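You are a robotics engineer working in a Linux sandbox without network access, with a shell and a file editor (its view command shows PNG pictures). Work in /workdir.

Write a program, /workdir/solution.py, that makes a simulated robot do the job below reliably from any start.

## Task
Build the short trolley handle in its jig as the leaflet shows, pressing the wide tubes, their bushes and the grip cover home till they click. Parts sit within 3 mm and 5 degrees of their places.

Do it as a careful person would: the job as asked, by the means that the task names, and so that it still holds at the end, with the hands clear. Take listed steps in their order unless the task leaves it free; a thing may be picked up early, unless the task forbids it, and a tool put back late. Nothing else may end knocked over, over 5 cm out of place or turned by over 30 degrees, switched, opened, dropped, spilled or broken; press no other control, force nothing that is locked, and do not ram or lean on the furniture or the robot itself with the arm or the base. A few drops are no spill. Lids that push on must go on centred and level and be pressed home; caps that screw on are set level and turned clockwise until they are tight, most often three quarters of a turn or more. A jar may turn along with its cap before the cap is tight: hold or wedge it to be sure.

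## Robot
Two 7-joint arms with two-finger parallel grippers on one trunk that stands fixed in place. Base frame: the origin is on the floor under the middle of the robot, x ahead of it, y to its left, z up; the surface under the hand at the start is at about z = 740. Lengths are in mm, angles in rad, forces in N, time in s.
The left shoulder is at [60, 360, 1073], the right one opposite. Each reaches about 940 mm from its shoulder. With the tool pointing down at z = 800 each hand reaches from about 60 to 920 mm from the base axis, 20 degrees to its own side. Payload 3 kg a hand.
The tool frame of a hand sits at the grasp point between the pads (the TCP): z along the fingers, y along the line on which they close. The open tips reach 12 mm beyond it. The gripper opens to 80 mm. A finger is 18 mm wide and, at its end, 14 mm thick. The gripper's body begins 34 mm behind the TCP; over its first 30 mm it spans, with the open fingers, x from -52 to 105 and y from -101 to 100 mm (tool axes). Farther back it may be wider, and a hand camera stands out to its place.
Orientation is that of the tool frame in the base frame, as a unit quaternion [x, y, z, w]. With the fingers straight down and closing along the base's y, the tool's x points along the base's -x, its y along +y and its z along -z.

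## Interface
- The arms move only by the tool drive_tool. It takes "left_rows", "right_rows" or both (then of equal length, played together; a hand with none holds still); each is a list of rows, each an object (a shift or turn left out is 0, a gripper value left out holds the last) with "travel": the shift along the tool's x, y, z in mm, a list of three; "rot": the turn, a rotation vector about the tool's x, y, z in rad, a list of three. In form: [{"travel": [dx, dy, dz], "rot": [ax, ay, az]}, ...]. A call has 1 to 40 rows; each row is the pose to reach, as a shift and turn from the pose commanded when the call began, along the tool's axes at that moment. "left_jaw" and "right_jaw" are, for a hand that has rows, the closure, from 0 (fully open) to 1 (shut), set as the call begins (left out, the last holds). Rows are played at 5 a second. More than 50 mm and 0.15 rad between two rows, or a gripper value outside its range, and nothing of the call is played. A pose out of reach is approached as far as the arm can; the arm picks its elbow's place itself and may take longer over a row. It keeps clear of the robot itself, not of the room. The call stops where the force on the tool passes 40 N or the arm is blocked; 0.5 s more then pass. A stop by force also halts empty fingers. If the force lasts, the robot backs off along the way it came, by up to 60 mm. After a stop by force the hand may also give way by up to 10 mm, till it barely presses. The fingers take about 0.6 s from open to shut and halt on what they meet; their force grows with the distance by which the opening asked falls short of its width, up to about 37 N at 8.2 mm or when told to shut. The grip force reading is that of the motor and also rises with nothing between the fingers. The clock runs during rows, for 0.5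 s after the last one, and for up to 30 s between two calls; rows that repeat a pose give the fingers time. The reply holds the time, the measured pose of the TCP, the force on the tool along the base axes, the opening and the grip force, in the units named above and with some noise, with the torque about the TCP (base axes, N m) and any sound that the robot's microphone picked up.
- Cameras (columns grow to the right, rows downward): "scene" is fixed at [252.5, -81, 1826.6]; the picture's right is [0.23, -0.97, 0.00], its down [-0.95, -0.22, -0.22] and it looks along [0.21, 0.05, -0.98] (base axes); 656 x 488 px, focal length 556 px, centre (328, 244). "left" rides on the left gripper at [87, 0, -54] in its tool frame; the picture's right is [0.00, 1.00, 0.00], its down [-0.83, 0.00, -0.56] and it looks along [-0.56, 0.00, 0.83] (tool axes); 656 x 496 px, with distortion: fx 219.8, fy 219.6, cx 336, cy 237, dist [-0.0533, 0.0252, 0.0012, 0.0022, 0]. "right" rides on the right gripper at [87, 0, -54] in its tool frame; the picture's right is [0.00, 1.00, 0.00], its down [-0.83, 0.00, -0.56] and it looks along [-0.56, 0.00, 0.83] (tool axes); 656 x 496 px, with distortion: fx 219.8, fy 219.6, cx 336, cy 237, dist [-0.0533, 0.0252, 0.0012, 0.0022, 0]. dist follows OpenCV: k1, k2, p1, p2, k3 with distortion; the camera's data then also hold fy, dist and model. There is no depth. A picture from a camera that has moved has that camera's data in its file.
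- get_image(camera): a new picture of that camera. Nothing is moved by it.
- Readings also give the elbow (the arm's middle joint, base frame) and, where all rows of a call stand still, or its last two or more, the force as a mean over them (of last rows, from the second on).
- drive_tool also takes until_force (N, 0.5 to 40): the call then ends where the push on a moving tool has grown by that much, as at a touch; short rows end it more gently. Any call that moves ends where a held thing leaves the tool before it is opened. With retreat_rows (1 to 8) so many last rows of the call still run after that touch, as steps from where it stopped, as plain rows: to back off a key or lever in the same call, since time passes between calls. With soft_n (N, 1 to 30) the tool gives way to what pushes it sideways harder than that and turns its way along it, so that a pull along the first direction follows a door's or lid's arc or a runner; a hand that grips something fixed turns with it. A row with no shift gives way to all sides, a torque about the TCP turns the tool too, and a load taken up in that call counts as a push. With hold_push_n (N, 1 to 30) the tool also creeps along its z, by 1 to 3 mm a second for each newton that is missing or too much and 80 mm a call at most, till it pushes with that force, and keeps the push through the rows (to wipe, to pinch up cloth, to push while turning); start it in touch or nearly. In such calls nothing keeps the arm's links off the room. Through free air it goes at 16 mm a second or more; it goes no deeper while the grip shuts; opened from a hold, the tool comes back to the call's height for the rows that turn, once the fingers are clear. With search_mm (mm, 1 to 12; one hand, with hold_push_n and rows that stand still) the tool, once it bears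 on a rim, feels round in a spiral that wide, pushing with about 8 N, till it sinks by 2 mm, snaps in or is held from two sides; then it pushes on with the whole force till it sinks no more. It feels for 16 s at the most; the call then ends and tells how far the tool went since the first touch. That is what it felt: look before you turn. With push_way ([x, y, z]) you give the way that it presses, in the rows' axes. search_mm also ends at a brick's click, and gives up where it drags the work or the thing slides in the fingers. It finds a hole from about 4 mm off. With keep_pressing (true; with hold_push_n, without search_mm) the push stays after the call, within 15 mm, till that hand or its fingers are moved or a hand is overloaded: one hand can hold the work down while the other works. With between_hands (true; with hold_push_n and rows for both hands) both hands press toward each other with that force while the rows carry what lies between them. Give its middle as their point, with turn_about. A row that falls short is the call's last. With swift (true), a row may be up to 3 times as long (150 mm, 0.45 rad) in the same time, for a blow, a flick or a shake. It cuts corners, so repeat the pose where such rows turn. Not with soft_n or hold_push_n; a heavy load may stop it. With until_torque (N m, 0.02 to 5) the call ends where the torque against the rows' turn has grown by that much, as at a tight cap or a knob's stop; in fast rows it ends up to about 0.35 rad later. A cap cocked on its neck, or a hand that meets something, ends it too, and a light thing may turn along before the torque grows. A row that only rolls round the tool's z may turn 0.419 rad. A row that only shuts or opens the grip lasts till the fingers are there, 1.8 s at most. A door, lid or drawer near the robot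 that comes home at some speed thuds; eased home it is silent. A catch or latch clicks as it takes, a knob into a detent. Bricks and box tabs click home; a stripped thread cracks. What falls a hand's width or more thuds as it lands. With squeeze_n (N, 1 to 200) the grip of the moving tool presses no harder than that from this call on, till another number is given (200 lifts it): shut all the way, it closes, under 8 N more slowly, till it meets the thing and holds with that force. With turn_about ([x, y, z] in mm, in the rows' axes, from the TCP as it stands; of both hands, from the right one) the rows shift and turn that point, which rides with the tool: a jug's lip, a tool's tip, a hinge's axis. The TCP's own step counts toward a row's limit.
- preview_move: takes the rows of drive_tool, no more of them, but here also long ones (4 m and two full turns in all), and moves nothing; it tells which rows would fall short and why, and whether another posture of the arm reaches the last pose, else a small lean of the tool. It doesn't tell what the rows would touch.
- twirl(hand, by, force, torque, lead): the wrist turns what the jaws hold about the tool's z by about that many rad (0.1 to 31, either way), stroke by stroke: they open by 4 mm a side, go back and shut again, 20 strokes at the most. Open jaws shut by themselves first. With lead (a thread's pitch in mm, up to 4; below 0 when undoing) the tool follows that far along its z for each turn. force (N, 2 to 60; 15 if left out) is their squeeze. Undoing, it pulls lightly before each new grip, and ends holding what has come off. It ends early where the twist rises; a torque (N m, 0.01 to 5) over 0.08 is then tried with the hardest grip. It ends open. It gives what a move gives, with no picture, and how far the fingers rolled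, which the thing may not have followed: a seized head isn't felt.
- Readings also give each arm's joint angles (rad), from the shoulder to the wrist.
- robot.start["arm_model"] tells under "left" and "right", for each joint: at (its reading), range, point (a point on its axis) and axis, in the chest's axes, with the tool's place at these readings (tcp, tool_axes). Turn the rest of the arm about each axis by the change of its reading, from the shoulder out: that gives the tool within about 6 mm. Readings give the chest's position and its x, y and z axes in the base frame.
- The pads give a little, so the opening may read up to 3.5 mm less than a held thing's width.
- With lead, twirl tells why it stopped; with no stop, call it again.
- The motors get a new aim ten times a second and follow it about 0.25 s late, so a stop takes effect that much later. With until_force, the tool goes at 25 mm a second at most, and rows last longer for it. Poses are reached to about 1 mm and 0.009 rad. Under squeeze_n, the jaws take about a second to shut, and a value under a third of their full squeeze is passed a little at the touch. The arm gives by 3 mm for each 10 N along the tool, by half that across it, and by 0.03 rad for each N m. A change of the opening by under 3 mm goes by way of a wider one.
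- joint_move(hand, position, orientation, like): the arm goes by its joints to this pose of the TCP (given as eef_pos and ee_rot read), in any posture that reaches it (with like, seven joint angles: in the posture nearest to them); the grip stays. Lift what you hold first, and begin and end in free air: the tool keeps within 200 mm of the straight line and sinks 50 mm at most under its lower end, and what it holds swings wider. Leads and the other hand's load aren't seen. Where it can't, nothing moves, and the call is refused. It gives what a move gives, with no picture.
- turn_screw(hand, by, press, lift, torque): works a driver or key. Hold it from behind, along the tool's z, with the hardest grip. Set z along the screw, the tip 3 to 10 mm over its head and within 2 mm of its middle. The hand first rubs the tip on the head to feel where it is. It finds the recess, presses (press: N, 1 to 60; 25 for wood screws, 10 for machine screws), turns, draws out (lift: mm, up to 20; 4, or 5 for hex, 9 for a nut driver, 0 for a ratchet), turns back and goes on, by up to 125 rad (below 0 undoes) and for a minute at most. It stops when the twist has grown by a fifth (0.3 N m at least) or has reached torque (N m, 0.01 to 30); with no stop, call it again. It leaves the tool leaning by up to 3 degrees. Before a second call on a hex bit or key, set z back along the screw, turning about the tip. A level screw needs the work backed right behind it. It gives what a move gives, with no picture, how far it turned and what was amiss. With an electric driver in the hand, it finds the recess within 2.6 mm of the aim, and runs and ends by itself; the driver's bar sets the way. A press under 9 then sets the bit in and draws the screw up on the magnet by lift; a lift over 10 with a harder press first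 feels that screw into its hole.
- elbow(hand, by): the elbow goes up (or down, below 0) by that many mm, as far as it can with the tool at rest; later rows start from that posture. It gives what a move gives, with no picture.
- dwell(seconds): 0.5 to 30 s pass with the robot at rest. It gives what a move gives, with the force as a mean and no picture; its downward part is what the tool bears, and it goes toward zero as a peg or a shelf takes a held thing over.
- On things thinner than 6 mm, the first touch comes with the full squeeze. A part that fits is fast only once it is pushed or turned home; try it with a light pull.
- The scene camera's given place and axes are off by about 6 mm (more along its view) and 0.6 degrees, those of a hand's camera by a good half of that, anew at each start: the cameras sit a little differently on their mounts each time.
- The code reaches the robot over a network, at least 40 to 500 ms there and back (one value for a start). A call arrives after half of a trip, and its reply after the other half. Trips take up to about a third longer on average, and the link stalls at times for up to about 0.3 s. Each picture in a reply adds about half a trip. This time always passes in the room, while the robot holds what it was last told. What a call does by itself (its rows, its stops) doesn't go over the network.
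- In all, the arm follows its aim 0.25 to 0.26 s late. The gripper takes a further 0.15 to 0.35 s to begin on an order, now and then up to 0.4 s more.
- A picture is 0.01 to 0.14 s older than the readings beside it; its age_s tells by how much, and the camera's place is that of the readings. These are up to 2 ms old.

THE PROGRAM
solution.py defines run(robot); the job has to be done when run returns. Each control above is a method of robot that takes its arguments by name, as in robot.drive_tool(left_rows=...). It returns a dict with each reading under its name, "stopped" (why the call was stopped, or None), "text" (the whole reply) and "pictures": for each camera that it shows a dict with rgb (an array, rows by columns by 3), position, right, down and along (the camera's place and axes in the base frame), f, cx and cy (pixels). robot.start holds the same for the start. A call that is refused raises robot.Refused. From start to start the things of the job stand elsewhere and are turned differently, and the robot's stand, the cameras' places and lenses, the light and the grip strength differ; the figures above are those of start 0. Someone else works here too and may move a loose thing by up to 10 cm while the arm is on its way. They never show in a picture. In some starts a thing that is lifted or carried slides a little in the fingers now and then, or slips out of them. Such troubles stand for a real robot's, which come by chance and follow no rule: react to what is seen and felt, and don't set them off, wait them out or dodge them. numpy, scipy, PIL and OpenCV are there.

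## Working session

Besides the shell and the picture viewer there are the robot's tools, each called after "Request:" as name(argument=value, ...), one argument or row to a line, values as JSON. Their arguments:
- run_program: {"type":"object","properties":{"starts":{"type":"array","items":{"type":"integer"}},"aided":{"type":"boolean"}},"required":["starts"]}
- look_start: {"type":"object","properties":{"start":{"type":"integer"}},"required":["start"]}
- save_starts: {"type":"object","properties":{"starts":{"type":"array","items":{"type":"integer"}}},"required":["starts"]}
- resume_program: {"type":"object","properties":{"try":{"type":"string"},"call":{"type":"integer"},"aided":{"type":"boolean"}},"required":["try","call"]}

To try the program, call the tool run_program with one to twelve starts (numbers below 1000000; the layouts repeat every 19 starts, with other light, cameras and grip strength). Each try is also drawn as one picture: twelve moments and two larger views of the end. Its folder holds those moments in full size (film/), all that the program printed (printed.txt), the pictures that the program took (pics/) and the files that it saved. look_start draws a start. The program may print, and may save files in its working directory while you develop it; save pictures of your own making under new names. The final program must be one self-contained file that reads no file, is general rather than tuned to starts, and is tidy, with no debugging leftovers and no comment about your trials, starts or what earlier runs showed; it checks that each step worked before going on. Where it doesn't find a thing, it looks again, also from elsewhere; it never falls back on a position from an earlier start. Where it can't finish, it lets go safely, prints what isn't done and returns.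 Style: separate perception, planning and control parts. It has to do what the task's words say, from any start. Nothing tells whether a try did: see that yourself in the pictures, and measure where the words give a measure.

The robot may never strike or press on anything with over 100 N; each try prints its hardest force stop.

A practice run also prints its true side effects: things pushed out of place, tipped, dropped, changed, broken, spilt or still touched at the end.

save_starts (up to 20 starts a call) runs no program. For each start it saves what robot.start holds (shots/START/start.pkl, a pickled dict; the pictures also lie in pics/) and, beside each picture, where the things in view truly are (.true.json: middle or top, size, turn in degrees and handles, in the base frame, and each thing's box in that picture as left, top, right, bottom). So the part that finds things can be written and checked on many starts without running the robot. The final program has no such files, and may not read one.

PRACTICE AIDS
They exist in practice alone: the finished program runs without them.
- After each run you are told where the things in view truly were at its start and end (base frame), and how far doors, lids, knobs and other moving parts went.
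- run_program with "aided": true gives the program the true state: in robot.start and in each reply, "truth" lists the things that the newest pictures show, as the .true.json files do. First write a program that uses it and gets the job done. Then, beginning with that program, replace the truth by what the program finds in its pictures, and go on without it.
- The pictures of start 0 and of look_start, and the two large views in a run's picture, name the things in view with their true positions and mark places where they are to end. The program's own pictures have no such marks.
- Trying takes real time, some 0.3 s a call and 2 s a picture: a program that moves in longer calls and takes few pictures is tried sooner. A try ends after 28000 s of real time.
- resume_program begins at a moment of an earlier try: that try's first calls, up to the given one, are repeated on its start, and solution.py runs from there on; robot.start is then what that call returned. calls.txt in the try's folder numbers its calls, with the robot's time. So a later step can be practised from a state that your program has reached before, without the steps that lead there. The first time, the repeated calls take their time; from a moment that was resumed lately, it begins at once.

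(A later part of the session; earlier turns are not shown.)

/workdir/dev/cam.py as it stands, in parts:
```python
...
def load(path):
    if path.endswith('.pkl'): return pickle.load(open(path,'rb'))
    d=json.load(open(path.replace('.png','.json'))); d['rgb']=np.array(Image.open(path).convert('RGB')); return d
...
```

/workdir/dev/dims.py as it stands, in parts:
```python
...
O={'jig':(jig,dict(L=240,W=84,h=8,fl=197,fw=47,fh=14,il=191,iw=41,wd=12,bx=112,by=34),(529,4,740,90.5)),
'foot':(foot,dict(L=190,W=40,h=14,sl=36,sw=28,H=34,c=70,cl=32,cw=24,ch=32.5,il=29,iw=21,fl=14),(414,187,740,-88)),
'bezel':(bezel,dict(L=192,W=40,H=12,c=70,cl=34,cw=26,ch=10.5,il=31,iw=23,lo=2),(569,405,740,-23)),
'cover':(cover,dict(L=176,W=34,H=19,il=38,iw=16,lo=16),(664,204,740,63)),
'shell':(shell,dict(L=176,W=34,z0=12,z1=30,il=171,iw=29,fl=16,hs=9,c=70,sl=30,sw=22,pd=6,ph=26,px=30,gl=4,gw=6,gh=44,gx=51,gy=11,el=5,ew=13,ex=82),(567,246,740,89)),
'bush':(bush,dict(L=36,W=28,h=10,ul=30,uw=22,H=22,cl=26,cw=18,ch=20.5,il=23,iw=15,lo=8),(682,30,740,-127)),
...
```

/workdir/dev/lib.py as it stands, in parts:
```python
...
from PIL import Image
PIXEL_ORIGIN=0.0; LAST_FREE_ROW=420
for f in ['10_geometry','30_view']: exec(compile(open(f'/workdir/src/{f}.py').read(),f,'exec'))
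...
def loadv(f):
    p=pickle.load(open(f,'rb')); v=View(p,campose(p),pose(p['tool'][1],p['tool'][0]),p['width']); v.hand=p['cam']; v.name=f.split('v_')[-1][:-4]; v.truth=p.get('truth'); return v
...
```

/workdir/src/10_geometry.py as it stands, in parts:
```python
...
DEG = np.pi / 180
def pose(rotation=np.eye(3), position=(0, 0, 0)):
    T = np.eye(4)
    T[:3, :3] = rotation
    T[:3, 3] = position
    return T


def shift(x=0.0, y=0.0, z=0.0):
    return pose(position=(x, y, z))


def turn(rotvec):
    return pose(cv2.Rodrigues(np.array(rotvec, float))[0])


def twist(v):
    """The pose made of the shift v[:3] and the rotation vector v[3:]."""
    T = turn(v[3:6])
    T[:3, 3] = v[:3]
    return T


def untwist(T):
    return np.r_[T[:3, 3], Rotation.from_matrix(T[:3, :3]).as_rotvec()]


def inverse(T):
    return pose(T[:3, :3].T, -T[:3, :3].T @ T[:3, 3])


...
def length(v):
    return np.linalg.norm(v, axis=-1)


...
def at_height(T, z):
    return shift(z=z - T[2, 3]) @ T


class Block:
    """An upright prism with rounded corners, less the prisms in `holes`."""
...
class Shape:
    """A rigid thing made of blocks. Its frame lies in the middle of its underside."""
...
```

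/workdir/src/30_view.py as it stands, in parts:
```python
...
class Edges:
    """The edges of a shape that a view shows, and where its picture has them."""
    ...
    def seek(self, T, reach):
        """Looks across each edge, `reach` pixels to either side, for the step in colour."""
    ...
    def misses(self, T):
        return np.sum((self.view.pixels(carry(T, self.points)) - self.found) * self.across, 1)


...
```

View /workdir/pics/m.png

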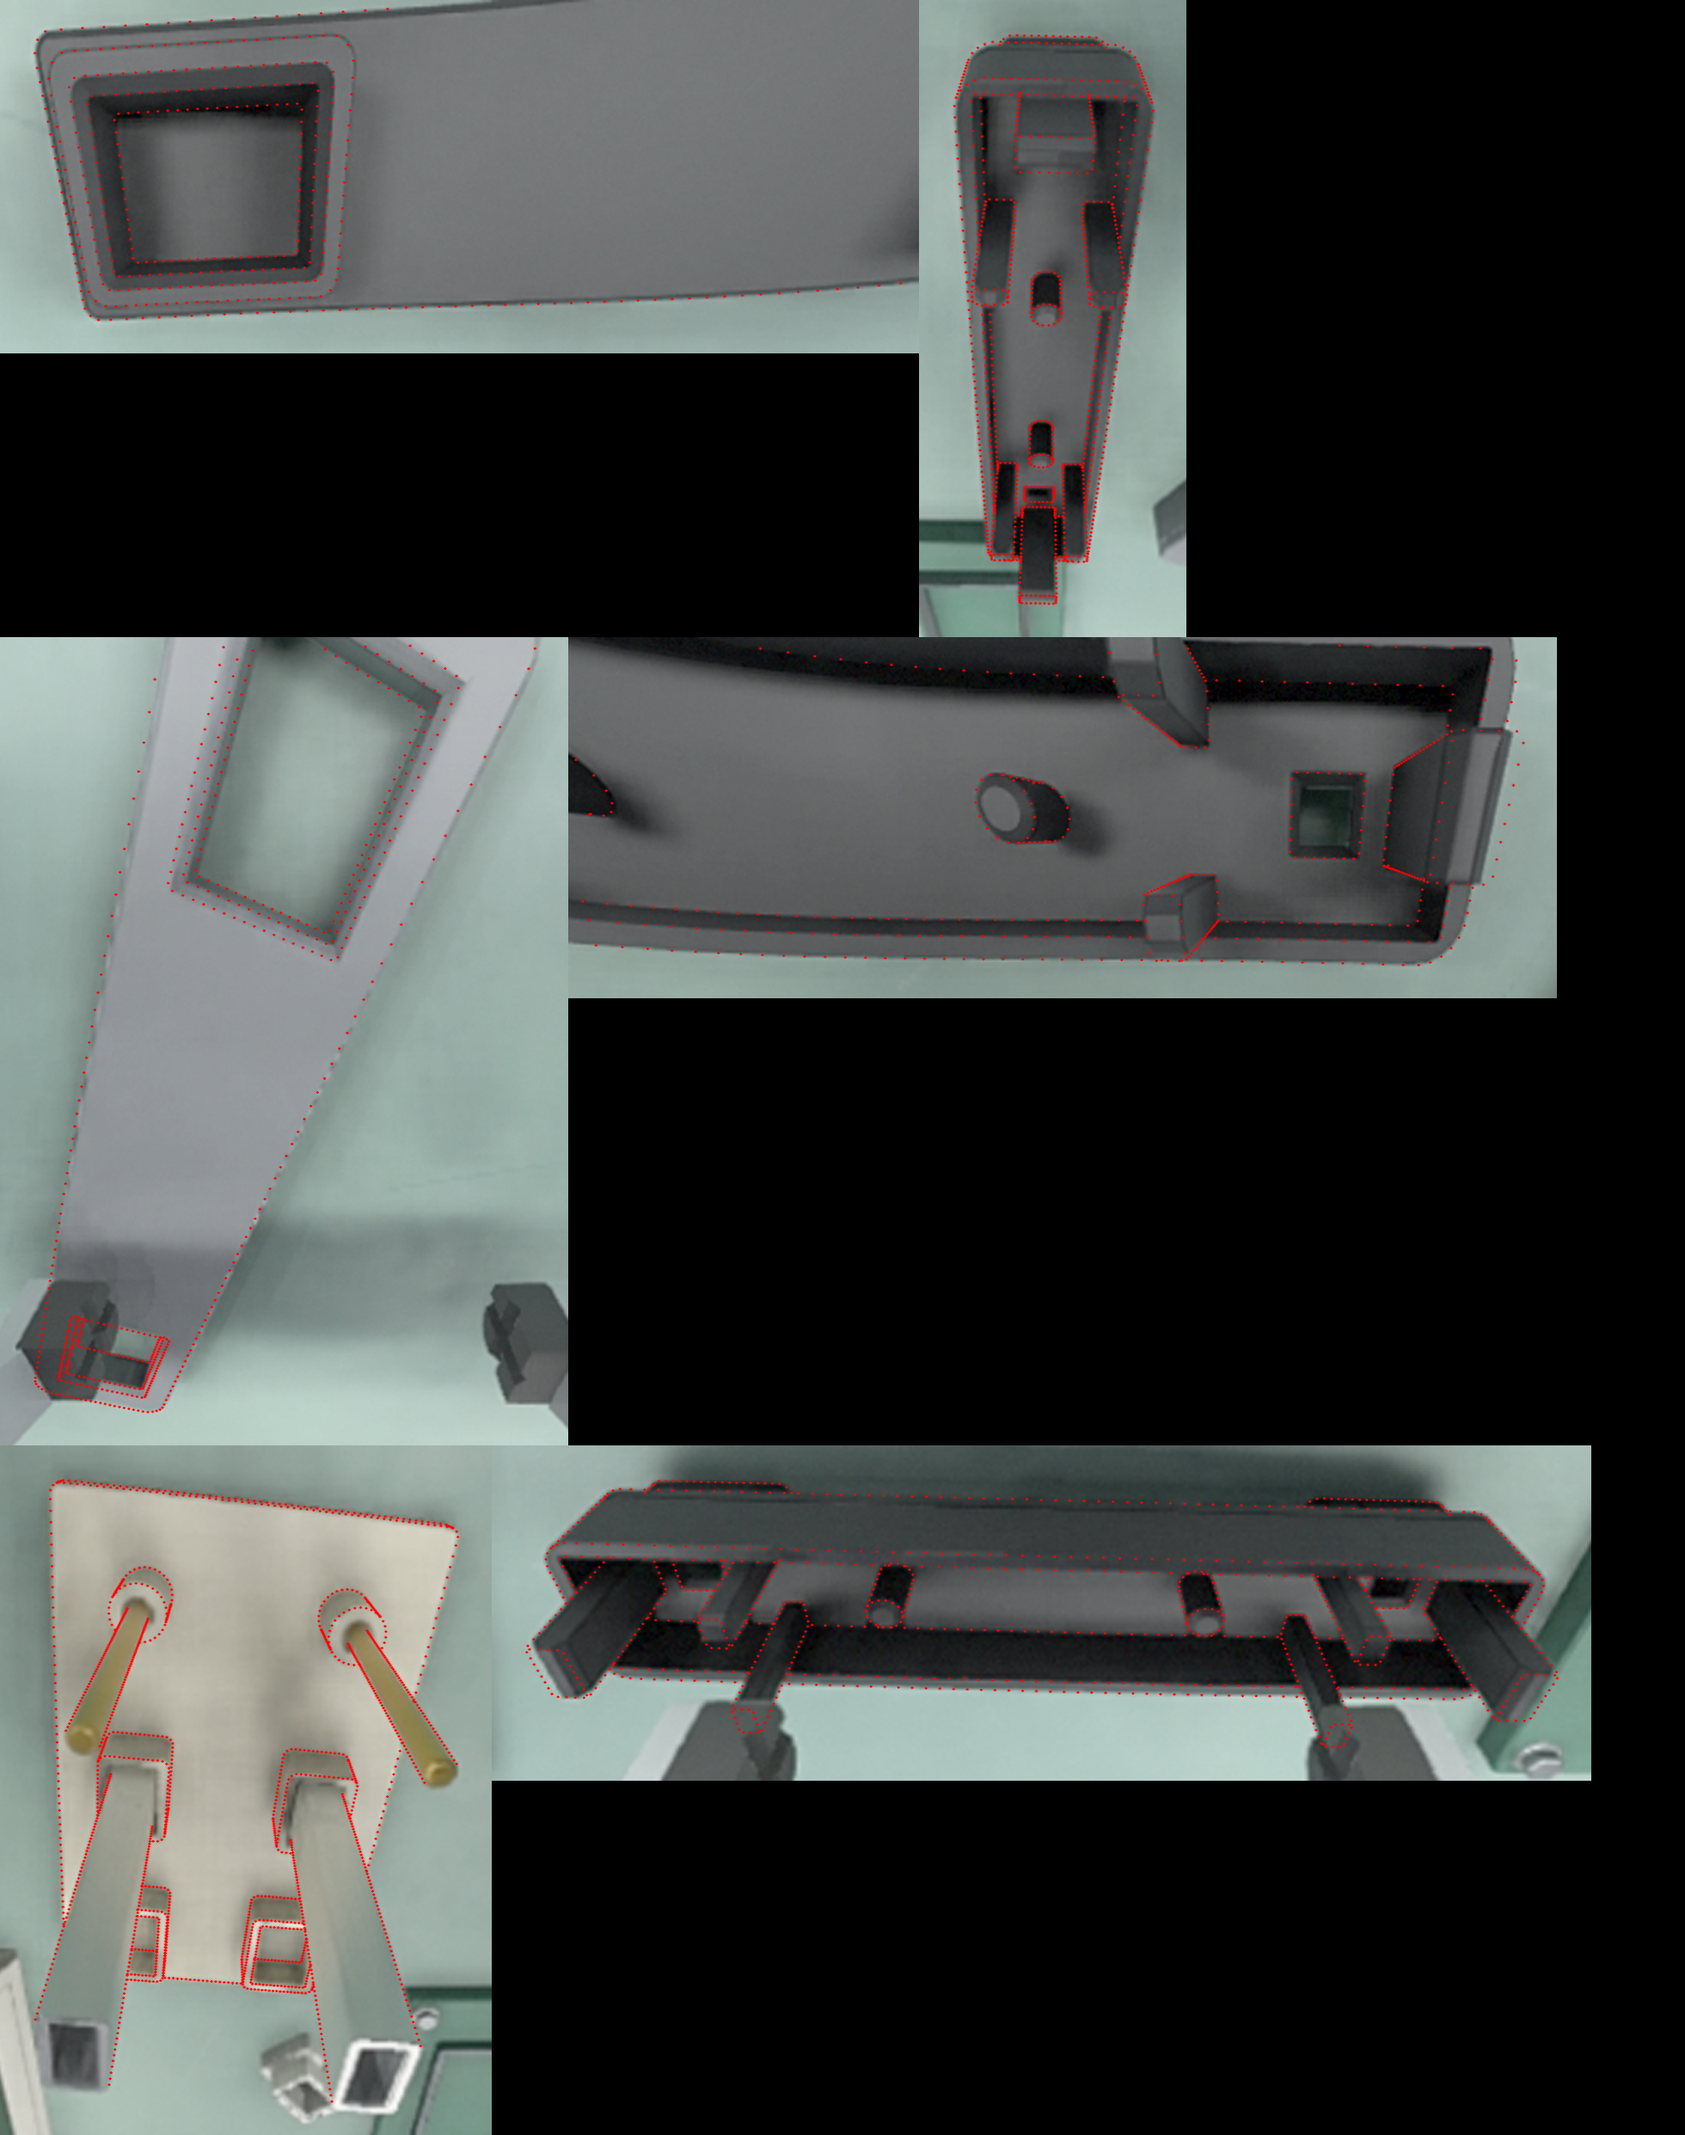

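```bash
cd /workdir; cat > dev/t4.py <<'E'
__name__='x'; exec(open('dev/dims.py').read())
from scipy.optimize import least_squares
views=[loadv(f) for f in sorted(glob.glob('keep/geo/v_*.pkl'))]
_,poses,dims=pickle.load(open('keep/fit2.pkl','rb')); M=pickle.load(open('keep/mount3.pkl','rb'))
sh={k:O[k][0](dims[k]) for k in dims}
for h in ('left','right'):
  vs=[v for v in views if v.hand==h]; f0,c0,d0=vs[0].focal.copy(),vs[0].middle.copy(),vs[0].dist.copy()
  for mode,idx in [('none',[]),('f',[0]),('fc',[0,2,3]),('fck1',[0,2,3,4]),('all',range(8))]:
    idx=list(idx); x=np.zeros(6+len(idx))
    def setx(x):
        q=np.zeros(8); q[idx]=x[6:]
        for v in vs: v.focal=f0+[q[0],q[0]+q[1]]; v.middle=c0+q[2:4]; v.dist=d0+np.r_[q[4:8],0]*.01
        return M[h]@twist(x[:6]*[1,1,1,DEG,DEG,DEG])
    for it in range(3):
        m=setx(x); E=[]
        for v in vs:
            C=inverse(v.tool@m)
            for k in ['jig','foot','shell','tube','stand','bush','bar']:
                T=C@poses[k]
                if length(T[:3,3])>350: continue
                fing=Shape('f',0,[Block((24,30),(-40,13),0,(0,s*(v.opening/2+13))) for s in (1,-1)])
                e=Edges(v,sh[k],T,[(sh[j],C@poses[j]) for j in dims if j!=k]+[(fing,C@v.tool)])
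                if len(e.points)>10: e.seek(T,2); E.append((e,v,k))
        def res(x):
            m=setx(x); return np.concatenate([e.misses(inverse(v.tool@m)@poses[k])*np.sqrt(e.weight) for e,v,k in E])
        r=least_squares(res,x,loss='cauchy',f_scale=.4); x=r.x
    print(h,mode,round(r.cost,1),x[:6],x[6:],setx(x)[:3,3])
E
time python3 dev/t4.py
```

```text
left none 1735.2 [-0.02  0.    0.02  0.01  0.01  0.01] [] [ 83.11   0.52 -51.54]
left f 1715.8 [-0.02  0.   -0.19  0.    0.01  0.01] [0.47] [ 83.23   0.52 -51.72]
left fc 1705.7 [-0.03 -0.06 -0.06  0.08 -0.    0.01] [ 0.29 -0.07 -0.41] [ 83.21   0.51 -51.58]
left fck1 1700.3 [-0.04 -0.03 -0.1   0.08 -0.01  0.01] [ 0.18 -0.11 -0.39  0.07] [ 83.21   0.51 -51.62]
left all 1698.7 [-0.03 -0.04 -0.11  0.07  0.04  0.01] [ 0.21  0.04  0.05 -0.37  0.05  0.01  0.    0.04] [ 83.22   0.51 -51.63]
right none 1144.3 [ 0.12  0.04  0.06  0.03 -0.04 -0.  ] [] [ 77.81   0.4  -45.41]
right f 1144.8 [ 0.11  0.04 -0.01  0.02 -0.04 -0.  ] [0.12] [ 77.85   0.39 -45.47]
right fc 1130.5 [ 0.19 -0.05  0.13  0.1  -0.04 -0.01] [-0.02  0.12 -0.45] [ 77.85   0.47 -45.3 ]
right fck1 1120.2 [ 0.17 -0.02  0.02  0.11 -0.06 -0.  ] [-0.13 -0.   -0.47  0.14] [ 77.88   0.45 -45.41]
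right all 1119.4 [ 0.17 -0.03  0.01  0.13 -0.02 -0.  ] [-0.07 -0.09  0.13 -0.53  0.12 -0.   -0.02  0.02] [ 77.89   0.45 -45.41]
real	0m34.984s
user	0m49.186s
sys	0m0.274s
```

```bash
cd /workdir; sed -i 's/PIXEL_ORIGIN=0.0/PIXEL_ORIGIN=-0.5/' dev/lib.py; cat > dev/ctl.py <<'E'
import pickle,time
np.set_printoptions(precision=2, suppress=True, linewidth=160)
DOWN=pose(np.diag([-1.,1,-1]))
def tool(x,y,z,yaw,pitch=0): return shift(x,y,z)@turn(Z*yaw*DEG)@turn(-Y*pitch*DEG)@DOWN
class A:
    def __init__(s,robot,h):
        s.r=robot;s.h=h;s.read(robot.start);s.aim=s.T.copy()
    def read(s,r):
        h=s.h; s.last=r
        s.T=pose(Rotation.from_quat(r[h+'_ee_rot']).as_matrix(),r[h+'_eef_pos']);s.F=np.array(r[h+'_ft_force']);s.w=r[h+'_grip_width']
    def log(s,tag):
        r=s.last; known=('stopped','text','clock','chest position','chest axes','truth','pictures')
        ex={k:v for k,v in r.items() if k not in known and not k.startswith(('left_','right_')) and 'joints allow' not in k}
        print(f"{r['clock']:.0f} {s.h[0]} {tag:8s}",s.T[:3,3],'e',s.T[:3,3]-s.aim[:3,3],untwist(inverse(s.aim)@s.T)[3:]/DEG,'F',s.F,r[s.h+'_torque'],'w',s.w,r[s.h+'_grasp_force'],r['stopped'] or '',ex or '')
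    def go(s,T=None,tag='',w=None,step=45,hold=0,**kw):
        T=s.aim if T is None else T
        d=untwist(inverse(s.aim)@T); n=int(max(1,np.ceil(length(d[:3])/step),np.ceil(length(d[3:])/.14)))
        rows=[{'travel':list(d[:3]*i/n),'rot':list(d[3:]*i/n)} for i in list(range(1,n+1))+[n]*hold]
        if w is not None: kw[s.h+'_jaw']=1-w/80
        s.read(s.r.drive_tool(**{s.h+'_rows':rows},**kw)); s.aim=T.copy()
        if tag or s.last['stopped']: s.log(tag)
        if s.last['stopped'] or 'hold_push_n' in kw or length(s.T[:3,3]-T[:3,3])>4 and length(s.F)<3: s.aim=pose(s.aim[:3,:3],s.T[:3,3])
        elif length(s.F)<2.5: s.aim=s.aim@twist(.3*untwist(inverse(s.aim)@s.T))
    def dz(s,d,tag='',**kw): s.go(shift(z=d)@s.aim,tag,**kw)
    def pic(s,name):
        r=s.r.get_image(camera=s.h); p=dict(r['pictures'][s.h]); p.update(truth=r.get('truth'),cam=s.h,tool=(s.T[:3,3],s.T[:3,:3]),width=s.w)
        pickle.dump(p,open(f'v_{name}.pkl','wb')); return r.get('truth') or []
def show(tr,*names):
    for t in tr:
        if any(n in t['name'] for n in names): print('   TRUE',t['name'],t['centre'],t['yaw'],t['tilt'],t['foot_top_z'])
E
cat > dev/e5.py <<'E'
def pick(a,x,y,z,yaw,w,name,H=930,**kw):
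    a.go(at_height(a.aim,H)); a.go(tool(x,y,H,yaw),w=w+16); a.go(tool(x,y,z+20,yaw)); a.go(tool(x,y,z,yaw),'at')
    a.go(None,'close',w=0,**kw); a.go(tool(x,y,H,yaw),'lifted'); a.pic(name+'_held')
def run(robot):
    L=A(robot,'left');R=A(robot,'right')
    R.go(tool(450,-450,1000,0))
    pick(L,414.3,187.4,755,-87.46,40,'foot',880)
    L.go(tool(535,0,880,-90)); L.go(tool(535,0,790,-90),'pre');L.go(tool(535,0,785,-90),'pre')
    show(L.pic('foot_pre'),'foot','wide')
E
cat > dev/e5.py <<'E'
def pick(a,x,y,z,yaw,w,name,H=930,**kw):
    a.go(at_height(a.aim,H)); a.go(tool(x,y,H,yaw),w=w+16); a.go(tool(x,y,z+20,yaw)); a.go(tool(x,y,z,yaw),'at')
    a.go(None,'close',w=0,**kw); a.go(tool(x,y,H,yaw),'lifted'); a.pic(name+'_held')
def run(robot):
    L=A(robot,'left');R=A(robot,'right')
    L.go(tool(480,350,950,0))
    # the tubes stand too near the jig: carry them away
    pick(R,423.5,1.5,805,-9.56,20,'tube',880)
    R.go(tool(520,-200,880,90)); R.go(tool(520,-200,812,90)); R.dz(-12,'touch',step=2,until_force=4); R.go(None,'still',hold=1); R.go(None,'open',w=36); R.dz(60,'up')
    pick(R,412,-64,805,25,20,'tube',880)
    R.go(tool(450,-350,950,90))
    pick(L,414.3,187.4,755,-87.46,40,'foot',880)
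    L.go(tool(535,0,880,-90)); L.go(tool(535,0,790,-90),'pre');L.go(tool(535,0,780,-90),'pre');L.go(tool(535,0,773,-90),'pre')
    show(L.pic('foot_pre'),'foot','wide')
    L.go(tool(535,0,760,-90),'touch',step=2,until_force=8); L.go(None,'still',hold=1); L.go(None,'open',w=56); L.dz(80,'up')
    show(L.pic('foot_in'),'foot')
    L.go(tool(480,350,950,-90))
    R.go(tool(535,70,880,90)); 
    for z in (865,855,852): R.go(tool(535,70,z,90),'pre')
    R.pic('tube_pre')
    R.go(tool(535,70,825,90),'touch',step=2,until_force=8); R.go(None,'still',hold=1)
    for i in range(10): 
        R.dz(-1,'press',hold=2)
        if R.F[2]>33: break
    R.go(pose(R.aim[:3,:3],R.T[:3,3]),'relax'); R.go(None,'open',w=36); R.dz(60,'up'); show(R.pic('tube_in'),'foot','wide')
    pick(R,520,-200,805,90,20,'tube',880)
    R.go(tool(535,-70,880,90)); 
    for z in (865,855,852): R.go(tool(535,-70,z,90),'pre')
    R.go(tool(535,-70,825,90),'touch',step=2,until_force=5)
    R.go(None,'push',hold=9,hold_push_n=30); R.go(None,'still',hold=1)
    R.go(None,'open',w=36); R.dz(60,'up'); show(R.pic('tube_in2'),'foot','wide')
    for k,(x,y,yaw,yy) in enumerate([(681.7,30.1,52.8,70),(618,-72,127,-70)]):
        pick(R,x,y,763.5,yaw,22,'bush',900)
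        R.go(tool(535,yy,900,90))
        for z in (882,876,872.5): R.go(tool(535,yy,z,90),'pre')
        R.pic('bush_pre')
        R.go(tool(535,yy,857,90),'touch',step=2,until_force=6); R.go(None,'still',hold=1)
        for i in range(10):
            R.dz(-1,'press',hold=2)
            if R.F[2]>30: break
        R.go(pose(R.aim[:3,:3],R.T[:3,3]),'relax'); R.go(None,'open',w=38); R.dz(50,'up'); show(R.pic('bush_in%d'%k),'foot','bush')
E
cat src/10_geometry.py dev/ctl.py dev/e5.py > solution.py
```

```text
(no output)
```

Request:
run_program(
  starts=[3],
  aided=true,
)

```text
start 3: the program ran to its end; ended at 151 s after 134 calls; force stops 0; side effects: none; picture: runs/008_start3/film.png
truly, at the start (base frame, mm): foot bracket middle [414.0, 187.0, 757.0], turned -88.0 degrees; top bezel middle [569.0, 405.0, 746.0], turned -23.0 degrees; grip shell middle [567.0, 246.0, 762.0], turned 89.0 degrees; button bar middle [420.0, -384.0, 750.0], turned -86.0 degrees; narrow tube middle [627.0, -227.0, 808.0], turned -96.0 degrees; push rod middle [621.0, -287.0, 800.0], turned -96.0 degrees; return spring middle [672.0, -398.0, 751.0], turned 60.0 degrees; narrow tube middle [687.0, -233.0, 808.0], turned -96.0 degrees; push rod middle [681.0, -293.0, 800.0], turned -96.0 degrees; return spring middle [410.0, -140.0, 751.0], turned -68.0 degrees; grip cover middle [664.0, 204.0, 749.0], turned 63.0 degrees; wide tube middle [412.0, -64.0, 780.0], turned -155.0 degrees; guide bush middle [682.0, 30.0, 751.0], turned -127.0 degrees; wide tube middle [424.0, 2.0, 780.0], turned -10.0 degrees; guide bush middle [618.0, -72.0, 751.0], turned -53.0 degrees; spring stand middle [495.0, -352.0, 748.0], turned -90.0 degrees
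truly, at the end (base frame, mm): foot bracket middle [535.0, 0.0, 767.0], turned -90.0 degrees; top bezel middle [569.0, 405.0, 746.0], turned -23.0 degrees; grip shell middle [567.0, 246.0, 762.0], turned 89.0 degrees; button bar middle [420.0, -384.0, 750.0], turned -86.0 degrees; narrow tube middle [631.0, -227.0, 808.0], turned -96.0 degrees; push rod middle [621.0, -287.0, 800.0], turned -96.0 degrees; return spring middle [672.0, -398.0, 751.0], turned 60.0 degrees; narrow tube middle [687.0, -233.0, 808.0], turned -96.0 degrees; push rod middle [681.0, -293.0, 800.0], turned -96.0 degrees; return spring middle [410.0, -140.0, 751.0], turned -68.0 degrees; grip cover middle [664.0, 204.0, 749.0], turned 63.0 degrees; wide tube middle [461.0, -274.0, 750.0], turned 60.0 degrees; guide bush middle [535.0, 70.0, 849.0], turned -90.0 degrees; wide tube middle [535.0, -70.0, 806.0], turned 90.0 degrees; guide bush middle [535.0, -70.0, 849.0], turned -90.0 degrees; tube stand middle [657.0, -226.0, 755.0], turned -96.0 degrees
8  0.1] [-0.03, 0.01, 0.0] w 21.4 29.0  
135 r touch    [535.6 -70.1 867.8] e [ 0.6 -0.1 10.8] [-0.32  0.    0.16] F [0.6 0.  0.1] [0.01, 0.0, -0.02] w 21.4 29.0 stopped in row 5 (right hand): the force on the tool changed by as much as was asked; the commanded pose now lies on the row's line, as far along as the tool got {'stopped in row 5 (right hand)': "the force on the tool changed by as much as was asked; the commanded pose now lies on the row's line, as far along as the tool got"}
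136 r still    [535.6 -70.1 867.8] e [0. 0. 0.] [-0.24 -0.08  0.16] F [-0.2  0.2  0.1] [-0.01, -0.03, 0.05] w 21.4 29.4  
137 r press    [534.5 -70.3 867. ] e [-1.1 -0.2  0.2] [ 0.15 -0.06  0.03] F [ 0.   0.8 -0.2] [0.01, -0.04, 0.02] w 21.4 28.5  
138 r press    [534.8 -70.5 866.1] e [-0.47 -0.34  0.24] [ 0.27 -0.04  0.1 ] F [-0.2 -0.3 -0.9] [-0.05, -0.02, -0.01] w 21.4 28.9  
140 r press    [534.7 -70.4 864.8] e [-0.43 -0.14 -0.13] [ 0.19 -0.03  0.07] F [ 0.  -0.1  0. ] [-0.02, 0.02, -0.01] w 21.4 28.8  
141 r press    [534.9 -70.3 864.1] e [-0.1   0.    0.21] [ 0.13 -0.02  0.05] F [ 0.3 -0.2 -0.2] [-0.01, 0.02, 0.02] w 21.4 28.8  
142 r press    [534.8 -70.3 862.5] e [-0.17  0.   -0.45] [ 0.09 -0.01  0.04] F [-0.2  0.7  0.4] [0.01, 0.04, 0.01] w 21.4 29.1  
143 r press    [534.9 -70.2 862.2] e [-0.02  0.1   0.38] [ 0.06 -0.01  0.02] F [ 0.1 -0.1  2.3] [-0.01, 0.01, -0.01] w 21.4 28.7  
144 r press    [534.2 -70.1 861. ] e [-0.71  0.17  0.07] [-0.12  0.16  0.02] F [0.1 0.1 3.9] [-0.11, 0.08, -0.01] w 21.4 29.4  {'heard': 'snap'}
145 r press    [534.3 -70.1 861. ] e [-0.61  0.17  1.07] [-0.12  0.16  0.02] F [-0.8  0.   5.2] [-0.13, 0.07, 0.01] w 21.4 28.7  
147 r press    [534.4 -70.1 861. ] e [-0.51  0.17  2.07] [-0.2   0.24  0.02] F [-0.8 -0.3  7.5] [-0.12, 0.12, -0.03] w 21.4 29.0  
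148 r press    [534.6 -70.1 860.9] e [-0.31  0.17  2.97] [-0.2   0.24  0.02] F [-1.1 -0.6  9.2] [-0.13, 0.21, 0.02] w 21.4 29.0  
149 r relax    [534.5 -70.1 861. ] e [-0.1  0.   0.1] [-0.12  0.16  0.02] F [-0.3 -0.1  2.8] [-0.11, 0.08, 0.02] w 21.4 29.0  
150 r open     [534.5 -70.1 860.2] e [-0.1  0.  -0.7] [-0.12  0.16  0.02] F [-0.2 -0.2  0.1] [0.0, 0.01, -0.01] w 38.0 0.0  
151 r up       [535.1 -69.4 910.7] e [0.53 0.7  0.01] [-0.08  0.11  0.01] F [-0.1 -1.1  0. ] [0.03, -0.02, -0.03] w 38.0 0.0  
   TRUE foot bracket [535.0, 0.0, 767.0] -90.0 0 [750.0, 784.0]
   TRUE guide bush [535.0, 70.0, 849.0] -90.0 0 [838.0, 860.0]
   TRUE guide bush [535.0, -70.0, 849.0] -90.0 0 [838.0, 860.0]
```

```bash
cd /workdir; cat runs/008_start3/printed.txt | head -95
```

```text
8 r at       [423.    2.7 804.1] e [-0.5  1.2 -0.9] [-0.01 -0.11  0.2 ] F [0.1 0.6 0.5] [-0.02, 0.01, -0.03] w 35.7 0.1  
9 r close    [422.9   2.5 804. ] e [-0.45  0.64 -0.73] [-0.01 -0.08  0.14] F [-0.3 -0.1  0.4] [0.02, -0.02, 0.04] w 20.1 29.2  
10 r lifted   [424.1   0.3 879.7] e [ 0.6 -1.2 -0.3] [ 0.1  -0.12  0.2 ] F [ 0.5 -0.1 -1.1] [0.0, -0.02, 0.01] w 20.1 29.1  
16 r touch    [ 521.1 -201.   803.9] e [ 0.92 -0.79  3.57] [-0.11  0.   -0.11] F [ 0.6  0.6 -0.4] [0.03, 0.02, 0.01] w 20.1 29.1 stopped in row 7 (right hand): the force on the tool changed by as much as was asked; the commanded pose now lies on the row's line, as far along as the tool got {'stopped in row 7 (right hand)': "the force on the tool changed by as much as was asked; the commanded pose now lies on the row's line, as far along as the tool got"}
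17 r still    [ 521.1 -201.   803.9] e [0. 0. 0.] [-0.11  0.   -0.11] F [ 0.6 -0.1  0.1] [0.0, 0.01, -0.01] w 20.1 29.0  
19 r open     [ 521.1 -201.   803.9] e [0. 0. 0.] [-0.08  0.   -0.08] F [0.2 0.5 0.4] [-0.03, 0.02, -0.02] w 35.5 0.1  
20 r up       [ 519.9 -200.2  863.8] e [-1.2  0.8 -0.1] [-0.06  0.   -0.06] F [-0.2  0.4  0.1] [0.02, -0.01, -0.03] w 35.5 0.1  
25 r at       [411.4 -64.  804.9] e [-0.6  0.  -0.1] [ 0.    0.   -0.18] F [ 1.  -0.5 -0.4] [0.01, -0.04, -0.01] w 35.5 0.0  
26 r close    [411.5 -64.1 804.7] e [-0.32 -0.1  -0.27] [ 0.    0.   -0.13] F [ 1.  -0.7 -1.2] [-0.01, -0.01, 0.03] w 19.3 29.2  
27 r lifted   [412.  -64.4 878. ] e [ 0.  -0.4 -2. ] [-0.02  0.11 -0.07] F [ 0.8  0.6 -1. ] [-0.02, 0.02, -0.01] w 19.3 29.5  
30 l          [480.9 349.3 947.3] e [ 0.93 -0.55 67.3 ] [-0.07  0.   -0.03] F [ 2.1  0.3 -1.7] [0.03, 0.12, -0.01] w 80.0 0.1 stopped in row 2 (right hand): the held thing left the tool; the commanded pose is now the measured one {'stopped in row 2 (right hand)': 'the held thing left the tool; the commanded pose is now the measured one'}
35 l at       [412.9 186.6 755.6] e [-1.4 -0.8  0.6] [-0.08  0.08  0.11] F [0.2 0.3 0.6] [-0.02, -0.01, -0.01] w 56.1 0.1  
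37 l close    [413.1 186.6 755.6] e [-0.78 -0.56  0.42] [-0.22  0.05  0.08] F [ 1.2 -0.1  0.3] [0.1, -0.02, 0.0] w 39.5 29.2  
38 l lifted   [415.7 185.5 880.5] e [ 1.4 -1.9  0.5] [-0.08  0.08  0.11] F [ 1.4 -0.1 -2.1] [0.02, 0.04, 0.0] w 39.5 28.4  
41 l pre      [536.3  -1.3 792.1] e [ 1.3 -1.3  2.1] [ 0.24 -0.08  0.  ] F [ 0.  -0.1  0.1] [-0.03, -0.01, 0.01] w 39.5 29.1  
42 l pre      [535.6  -0.3 780.1] e [ 0.6 -0.3  0.1] [0. 0. 0.] F [0.3 0.5 0. ] [-0.01, 0.05, -0.02] w 39.5 29.0  
42 l pre      [535.2   0.  772.7] e [ 0.2  0.  -0.3] [-0.16 -0.    0.  ] F [ 0.4 -0.3 -0.1] [0.0, -0.03, 0.01] w 39.5 28.7  
   TRUE foot bracket [535.0, 1.0, 774.0] -90.0 0 [757.0, 791.0]
   TRUE wide tube [461.0, -274.0, 750.0] 60.0 90 [740.0, 760.0]
   TRUE wide tube [521.0, -200.0, 780.0] 90.0 0 [740.0, 820.0]
44 l touch    [534.9   0.5 768.6] e [-0.1  0.5  8.6] [-0.16  0.16  0.08] F [ 1.4 -1.7  0.5] [0.1, -0.01, 0.01] w 39.5 29.3 stopped in row 5 (left hand): the force on the tool changed by as much as was asked; the commanded pose now lies on the row's line, as far along as the tool got {'stopped in row 5 (left hand)': "the force on the tool changed by as much as was asked; the commanded pose now lies on the row's line, as far along as the tool got"}
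45 l still    [535.    0.6 768.7] e [0.1 0.1 0.1] [-0.16  0.16  0.  ] F [-0.1 -2.8  0.3] [0.11, 0.01, -0.01] w 39.5 28.8  
46 l open     [534.9   1.7 768.6] e [0.  1.2 0. ] [-0.16  0.16  0.  ] F [-0.7  0.1  0. ] [0.0, 0.02, 0.02] w 55.4 0.1  
47 l up       [535.6   1.1 846. ] e [ 0.7   0.24 -2.6 ] [-0.11  0.11  0.  ] F [0.3 0.4 0.1] [-0.01, 0.04, 0.03] w 55.4 0.1  
   TRUE foot bracket [535.0, 0.0, 767.0] -90.0 0 [750.0, 784.0]
54 r pre      [537.3  70.  864.6] e [ 2.3  0.  -0.4] [0.08 0.08 0.16] F [-1.3  0.   0.3] [0.01, 0.0, 0.01] w 0.1 22.5  
54 r pre      [535.9  69.7 855. ] e [ 0.9 -0.3  0. ] [0.08 0.08 0.16] F [-0.6  0.8  0. ] [0.0, 0.03, -0.01] w 0.1 23.0  
55 r pre      [535.4  68.6 851.4] e [ 0.4 -1.4 -0.6] [0.08 0.08 0.16] F [-0.1  0.  -0.8] [0.02, 0.05, 0.03] w 0.1 22.7  
59 r touch    [534.8  68.6 824.4] e [-0.2 -1.4 -0.6] [0.08 0.08 0.16] F [-0.3 -0.4 -0.1] [-0.01, -0.01, 0.02] w 0.1 22.5  
60 r still    [534.8  68.6 824.5] e [-0.14 -0.98 -0.32] [0.06 0.06 0.11] F [-0.3 -0.1  0.4] [0.01, -0.01, 0.02] w 0.1 22.8  
61 r press    [535.   67.6 823.5] e [ 0.1  -1.69 -0.22] [0.04 0.04 0.08] F [ 0.4 -0.3 -0.6] [0.01, 0.02, 0.01] w 0.1 22.9  
62 r press    [535.2  68.6 822.6] e [ 0.27 -0.18 -0.06] [0.03 0.03 0.06] F [-0.2 -0.7  0.6] [-0.05, -0.01, 0.0] w 0.1 22.8  
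63 r press    [536.   68.7 822.3] e [ 0.99 -0.03  0.66] [0.02 0.02 0.04] F [0.  0.9 0. ] [-0.01, 0.02, 0.0] w 0.1 22.9  
64 r press    [535.   68.5 821. ] e [-0.31 -0.22  0.16] [0.01 0.01 0.03] F [-0.1 -0.2 -0.2] [-0.02, 0.02, 0.01] w 0.1 22.7  
66 r press    [535.   68.6 819.6] e [-0.21 -0.05 -0.29] [0.01 0.01 0.02] F [ 0.3  0.1 -1. ] [-0.03, 0.0, -0.03] w 0.1 22.6  
67 r press    [535.8  68.6 818.6] e [ 0.65 -0.04 -0.2 ] [0.01 0.01 0.01] F [-0.1 -0.5  0.7] [0.01, -0.03, 0.03] w 0.1 23.3  
68 r press    [535.9  68.8 817.7] e [ 0.55  0.17 -0.04] [0.   0.   0.01] F [-0.3  0.4 -0.9] [0.01, 0.01, -0.01] w 0.1 22.6  
69 r press    [536.   68.9 816.8] e [0.49 0.22 0.07] [0.   0.   0.01] F [0.6 0.  0.3] [0.03, -0.01, -0.03] w 0.1 22.5  
70 r press    [536.   68.8 815.4] e [ 0.34  0.06 -0.35] [0. 0. 0.] F [-0.4 -0.2  0. ] [0.03, 0.02, 0.01] w 0.1 22.2  
71 r press    [536.2  68.7 814.3] e [ 0.44 -0.06 -0.34] [0. 0. 0.] F [-0.6  0.  -0.2] [0.02, 0.0, 0.0] w 0.1 22.4  
72 r relax    [536.2  68.8 814.4] e [0.  0.1 0.1] [0. 0. 0.] F [ 0.6 -0.1  0.6] [-0.01, 0.03, 0.03] w 0.1 22.7  
73 r open     [536.2  68.7 814.3] e [ 0.   -0.03 -0.03] [0. 0. 0.] F [0.1 0.1 0.9] [0.0, 0.02, 0.02] w 36.1 0.0  
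74 r up       [534.4  66.7 873.7] e [-1.8  -2.02 -0.62] [0. 0. 0.] F [0.  0.1 0.5] [0.0, 0.03, 0.02] w 36.1 0.1  
   TRUE foot bracket [535.0, 0.0, 767.0] -90.0 0 [750.0, 784.0]
   TRUE wide tube [461.0, -274.0, 750.0] 60.0 90 [740.0, 760.0]
   TRUE wide tube [521.0, -200.0, 780.0] 90.0 0 [740.0, 820.0]
79 r at       [ 519.4 -199.3  803.9] e [-0.6  0.7 -1.1] [-0.08 -0.24 -0.08] F [ 0.1  0.  -0.3] [-0.01, -0.01, -0.01] w 36.1 0.1  
80 r close    [ 519.4 -199.5  804.3] e [-0.42  0.29 -0.37] [-0.06 -0.17 -0.06] F [-0.4  0.2  0.3] [0.0, 0.0, -0.01] w 19.7 29.5  
81 r lifted   [ 520.4 -201.6  879.9] e [ 0.4 -1.6 -0.1] [ 0.08  0.24 -0.16] F [ 0.3  0.1 -1.1] [0.02, 0.04, 0.0] w 19.7 29.1  
83 r pre      [534.8 -70.3 865.6] e [-0.2 -0.3  0.6] [-0.   -0.16  0.16] F [ 0.1 -0.3  0.1] [-0.01, 0.03, -0.01] w 19.7 29.1  
84 r pre      [534.7 -70.  855.6] e [-0.3  0.   0.6] [0.   0.   0.16] F [ 0.2 -1.2 -0.4] [-0.01, 0.0, 0.0] w 19.7 28.9  
85 r pre      [534.5 -70.2 852.9] e [-0.5 -0.2  0.9] [0.   0.   0.16] F [-0.6 -0.2 -0.1] [0.03, 0.01, -0.02] w 19.7 28.2  
87 r touch    [535.4 -69.3 846.4] e [ 0.4  0.7 21.4] [-0.   -0.16  0.16] F [ 0.1  0.  -0.5] [-0.01, -0.03, 0.01] w 19.7 29.1 stopped in row 6 (right hand): the force on the tool changed by as much as was asked; the commanded pose now lies on the row's line, as far along as the tool got {'stopped in row 6 (right hand)': "the force on the tool changed by as much as was asked; the commanded pose now lies on the row's line, as far along as the tool got"}
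89 r push     [535.9 -68.5 825.5] e [  0.5   0.8 -20.9] [ 0.08 -0.24  0.16] F [-7.  -1.6 23.9] [-0.01, 0.11, 0.0] w 19.8 28.7  {'heard': 'snap'}
90 r still    [535.9 -68.5 825.5] e [0. 0. 0.] [ 0.24 -0.24  0.16] F [-6.1 -1.7 23.6] [0.02, 0.14, -0.05] w 19.7 28.9  
92 r open     [535.8 -68.7 825.7] e [-0.1 -0.2  0.2] [ 0.24 -0.24  0.16] F [ 0.6 -0.4  0.1] [-0.01, -0.02, 0.0] w 35.3 0.1  
93 r up       [536.3 -70.5 875.4] e [  0.43  -1.94 -10.16] [-0.07  0.07 -0.21] F [-0.2  0.3 -0.5] [0.01, -0.02, 0.02] w 35.3 0.1  
   TRUE foot bracket [535.0, -1.0, 767.0] -90.0 0 [750.0, 784.0]
   TRUE wide tube [461.0, -274.0, 750.0] 60.0 90 [740.0, 760.0]
   TRUE wide tube [535.0, -71.0, 806.0] 90.0 0 [766.0, 846.0]
98 r at       [680.8  30.  763.8] e [-0.9 -0.1  0.3] [ 0.1   0.05 -0.18] F [ 0.4 -0.9  1.2] [-0.06, -0.03, 0.04] w 37.6 0.0  
99 r close    [680.6  29.8 763.2] e [-0.83 -0.27 -0.39] [ 0.07  0.04 -0.12] F [-0.9  0.2  0. ] [0.01, 0.02, -0.02] w 21.1 28.5  
100 r lifted   [682.3  28.8 900.9] e [ 0.6 -1.3  0.9] [-0.05  0.1  -0.18] F [ 0.2  0.7 -1.3] [0.02, 0.02, 0.01] w 21.1 28.8  
103 r pre      [533.9  70.3 883. ] e [-1.1  0.3  1. ] [-0.32 -0.32  0.16] F [0.3 0.2 0.2] [-0.03, -0.04, 0.01] w 21.1 29.0  
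104 r pre      [534.7  70.6 876.2] e [-0.3  0.6  0.2] [0.08 0.24 0.16] F [-0.9 -0.1 -0.3] [-0.04, -0.03, -0.04] w 21.1 29.1  
104 r pre      [535.4  70.5 872.2] e [ 0.4  0.5 -0.3] [0.   0.   0.16] F [-0.3 -0.7 -0.3] [0.01, 0.0, 0.02] w 21.1 29.3  
107 r touch    [535.8  69.8 861.4] e [ 0.8 -0.2  4.4] [0.   0.16 0.16] F [-0.9 -1.7 -0.9] [-0.11, 0.0, 0.02] w 21.1 29.3 stopped in row 8 (right hand): the force on the tool changed by as much as was asked; the commanded pose now lies on the row's line, as far along as the tool got {'heard': 'snap', 'stopped in row 8 (right hand)': "the force on the tool changed by as much as was asked; the commanded pose now lies on the row's line, as far along as the tool got"}
108 r still    [535.8  69.9 861.4] e [0.  0.1 0. ] [0.   0.16 0.16] F [ 1.2 -2.6 -0.8] [-0.13, -0.05, 0.03] w 21.1 29.5  
109 r press    [535.8  70.2 861.4] e [0.  0.4 1. ] [0.   0.32 0.16] F [ 0.  -2.1  0.4] [-0.18, -0.02, 0.01] w 21.1 29.0  
110 r press    [535.9  69.9 861.3] e [ 0.1  -0.02  1.6 ] [-0.    0.06  0.11] F [-0.9 -3.7  4. ] [-0.09, 0.01, 0.03] w 21.1 29.5  
111 r press    [536.   70.2 861.4] e [0.2  0.28 2.7 ] [0.   0.23 0.11] F [-0.6 -3.5  3.3] [-0.15, 0.06, 0.03] w 21.1 29.0  
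112 r press    [536.1  69.9 861.3] e [ 0.3  -0.02  3.6 ] [-0.    0.06  0.11] F [-1.6 -4.2  5.2] [-0.16, 0.07, 0.03] w 21.1 28.9  
114 r press    [535.8  70.2 861.3] e [0.   0.28 4.6 ] [0.08 0.15 0.11] F [-2.  -5.3  9.8] [-0.23, 0.07, 0.05] w 21.1 29.4  
115 r press    [535.8  70.2 861.3] e [0.   0.28 5.6 ] [0.08 0.15 0.11] F [-1.5 -6.3  8.5] [-0.2, 0.03, 0.05] w 21.1 29.2  
116 r press    [535.8  70.3 861.3] e [0.   0.38 6.6 ] [0.16 0.23 0.03] F [-1.4 -6.4 10.9] [-0.26, 0.03, 0.06] w 21.1 28.9  
117 r press    [535.5  70.6 861.4] e [-0.3   0.68  7.7 ] [0.24 0.15 0.03] F [-1.6 -6.8 13.2] [-0.22, 0.04, 0.09] w 21.1 28.9  
118 r press    [535.6  70.7 861.4] e [-0.2   0.78  8.7 ] [0.24 0.15 0.03] F [-2.1 -6.7 15.2] [-0.21, 0.04, 0.08] w 21.1 29.5  
119 r press    [535.6  70.5 861.3] e [-0.2   0.58  9.6 ] [ 0.24 -0.02  0.03] F [-3.3 -6.3 16.1] [-0.16, 0.09, 0.08] w 21.1 28.9  
120 r relax    [535.1  70.5 860.9] e [-0.5  0.  -0.4] [ 0.16 -0.1   0.11] F [ 1.7 -1.3 -0.5] [0.01, -0.13, 0.01] w 21.1 28.8  
121 r open     [534.9  70.9 861.1] e [-0.55  0.4  -0.08] [ 0.11 -0.07  0.08] F [-0.2  0.2  0.3] [-0.01, 0.01, -0.01] w 38.1 0.0  
122 r up       [534.8  71.4 911.9] e [-0.49  0.78  0.74] [ 0.08 -0.05  0.06] F [-0.6  0.8 -0.2] [-0.02, 0.04, 0.0] w 38.1 0.0  
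   TRUE foot bracket [535.0, 0.0, 767.0] -90.0 0 [750.0, 784.0]
   TRUE guide bush [535.0, 70.0, 849.0] -90.0 0 [838.0, 860.0]
   TRUE guide bush [618.0, -72.0, 751.0] -53.0 0 [740.0, 762.0]
127 r at       [618.8 -72.4 763.4] e [ 0.8 -0.4 -0.1] [ 0.15 -0.2  -0.13] F [-0.3  0.   0.3] [0.01, -0.02, -0.01] w 38.1 0.1  
128 r close    [618.7 -72.4 763.1] e [ 0.46 -0.28 -0.37] [-0.2   0.27  0.01] F [-0.4 -0.5  0.2] [0.0, -0.03, 0.03] w 21.4 28.5  
130 r lifted   [618.9 -69.9 900.2] e [0.9 2.1 0.2] [-0.15  0.2  -0.13] F [ 0.   0.4 -0.6] [0.0, -0.02, 0.01] w 21.4 28.8  
132 r pre      [535.2 -69.7 882. ] e [0.2 0.3 0. ] [-0.16 -0.16 -0.32] F [-0.2  0.1  0. ] [-0.02, -0.03, 0.03] w 21.4 28.8  
133 r pre      [535.1 -70.  876.2] e [0.1 0.  0.2] [-0.24 -0.08  0.16] F [0.4 0.6 0. ] [-0.01, 0.0, -0.02] w 21.4 28.8  
134 r pre      [535.5 -70.9 872.7] e [ 0.5 -0.9  0.2] [-0.24 -0.08  0.16] F [-0.2  0.8  0.1] [-0.03, 0.01, 0.0] w 21.4 29.0  
135 r touch    [535.6 -70.1 867.8] e [ 0.6 -0.1 10.8] [-0.32  0.    0.16] F [0.6 0.  0.1] [0.01, 0.0, -0.02] w 21.4 29.0 stopped in row 5 (right hand): the force on the tool changed by as much as was asked; the commanded pose now lies on the row's line, as far along as the tool got {'stopped in row 5 (right hand)': "the force on the tool changed by as much as was asked; the commanded pose now lies on the row's line, as far along as the tool got"}
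136 r still    [535.6 -70.1 867.8] e [0. 0. 0.] [-0.24 -0.08  0.16] F [-0.2  0.2  0.1] [-0.01, -0.03, 0.05] w 21.4 29.4  
137 r press    [534.5 -70.3 867. ] e [-1.1 -0.2  0.2] [ 0.15 -0.06  0.03] F [ 0.   0.8 -0.2] [0.01, -0.04, 0.02] w 21.4 28.5  
138 r press    [534.8 -70.5 866.1] e [-0.47 -0.34  0.24] [ 0.27 -0.04  0.1 ] F [-0.2 -0.3 -0.9] [-0.05, -0.02, -0.01] w 21.4 28.9  
140 r press    [534.7 -70.4 864.8] e [-0.43 -0.14 -0.13] [ 0.19 -0.03  0.07] F [ 0.  -0.1  0. ] [-0.02, 0.02, -0.01] w 21.4 28.8  
```

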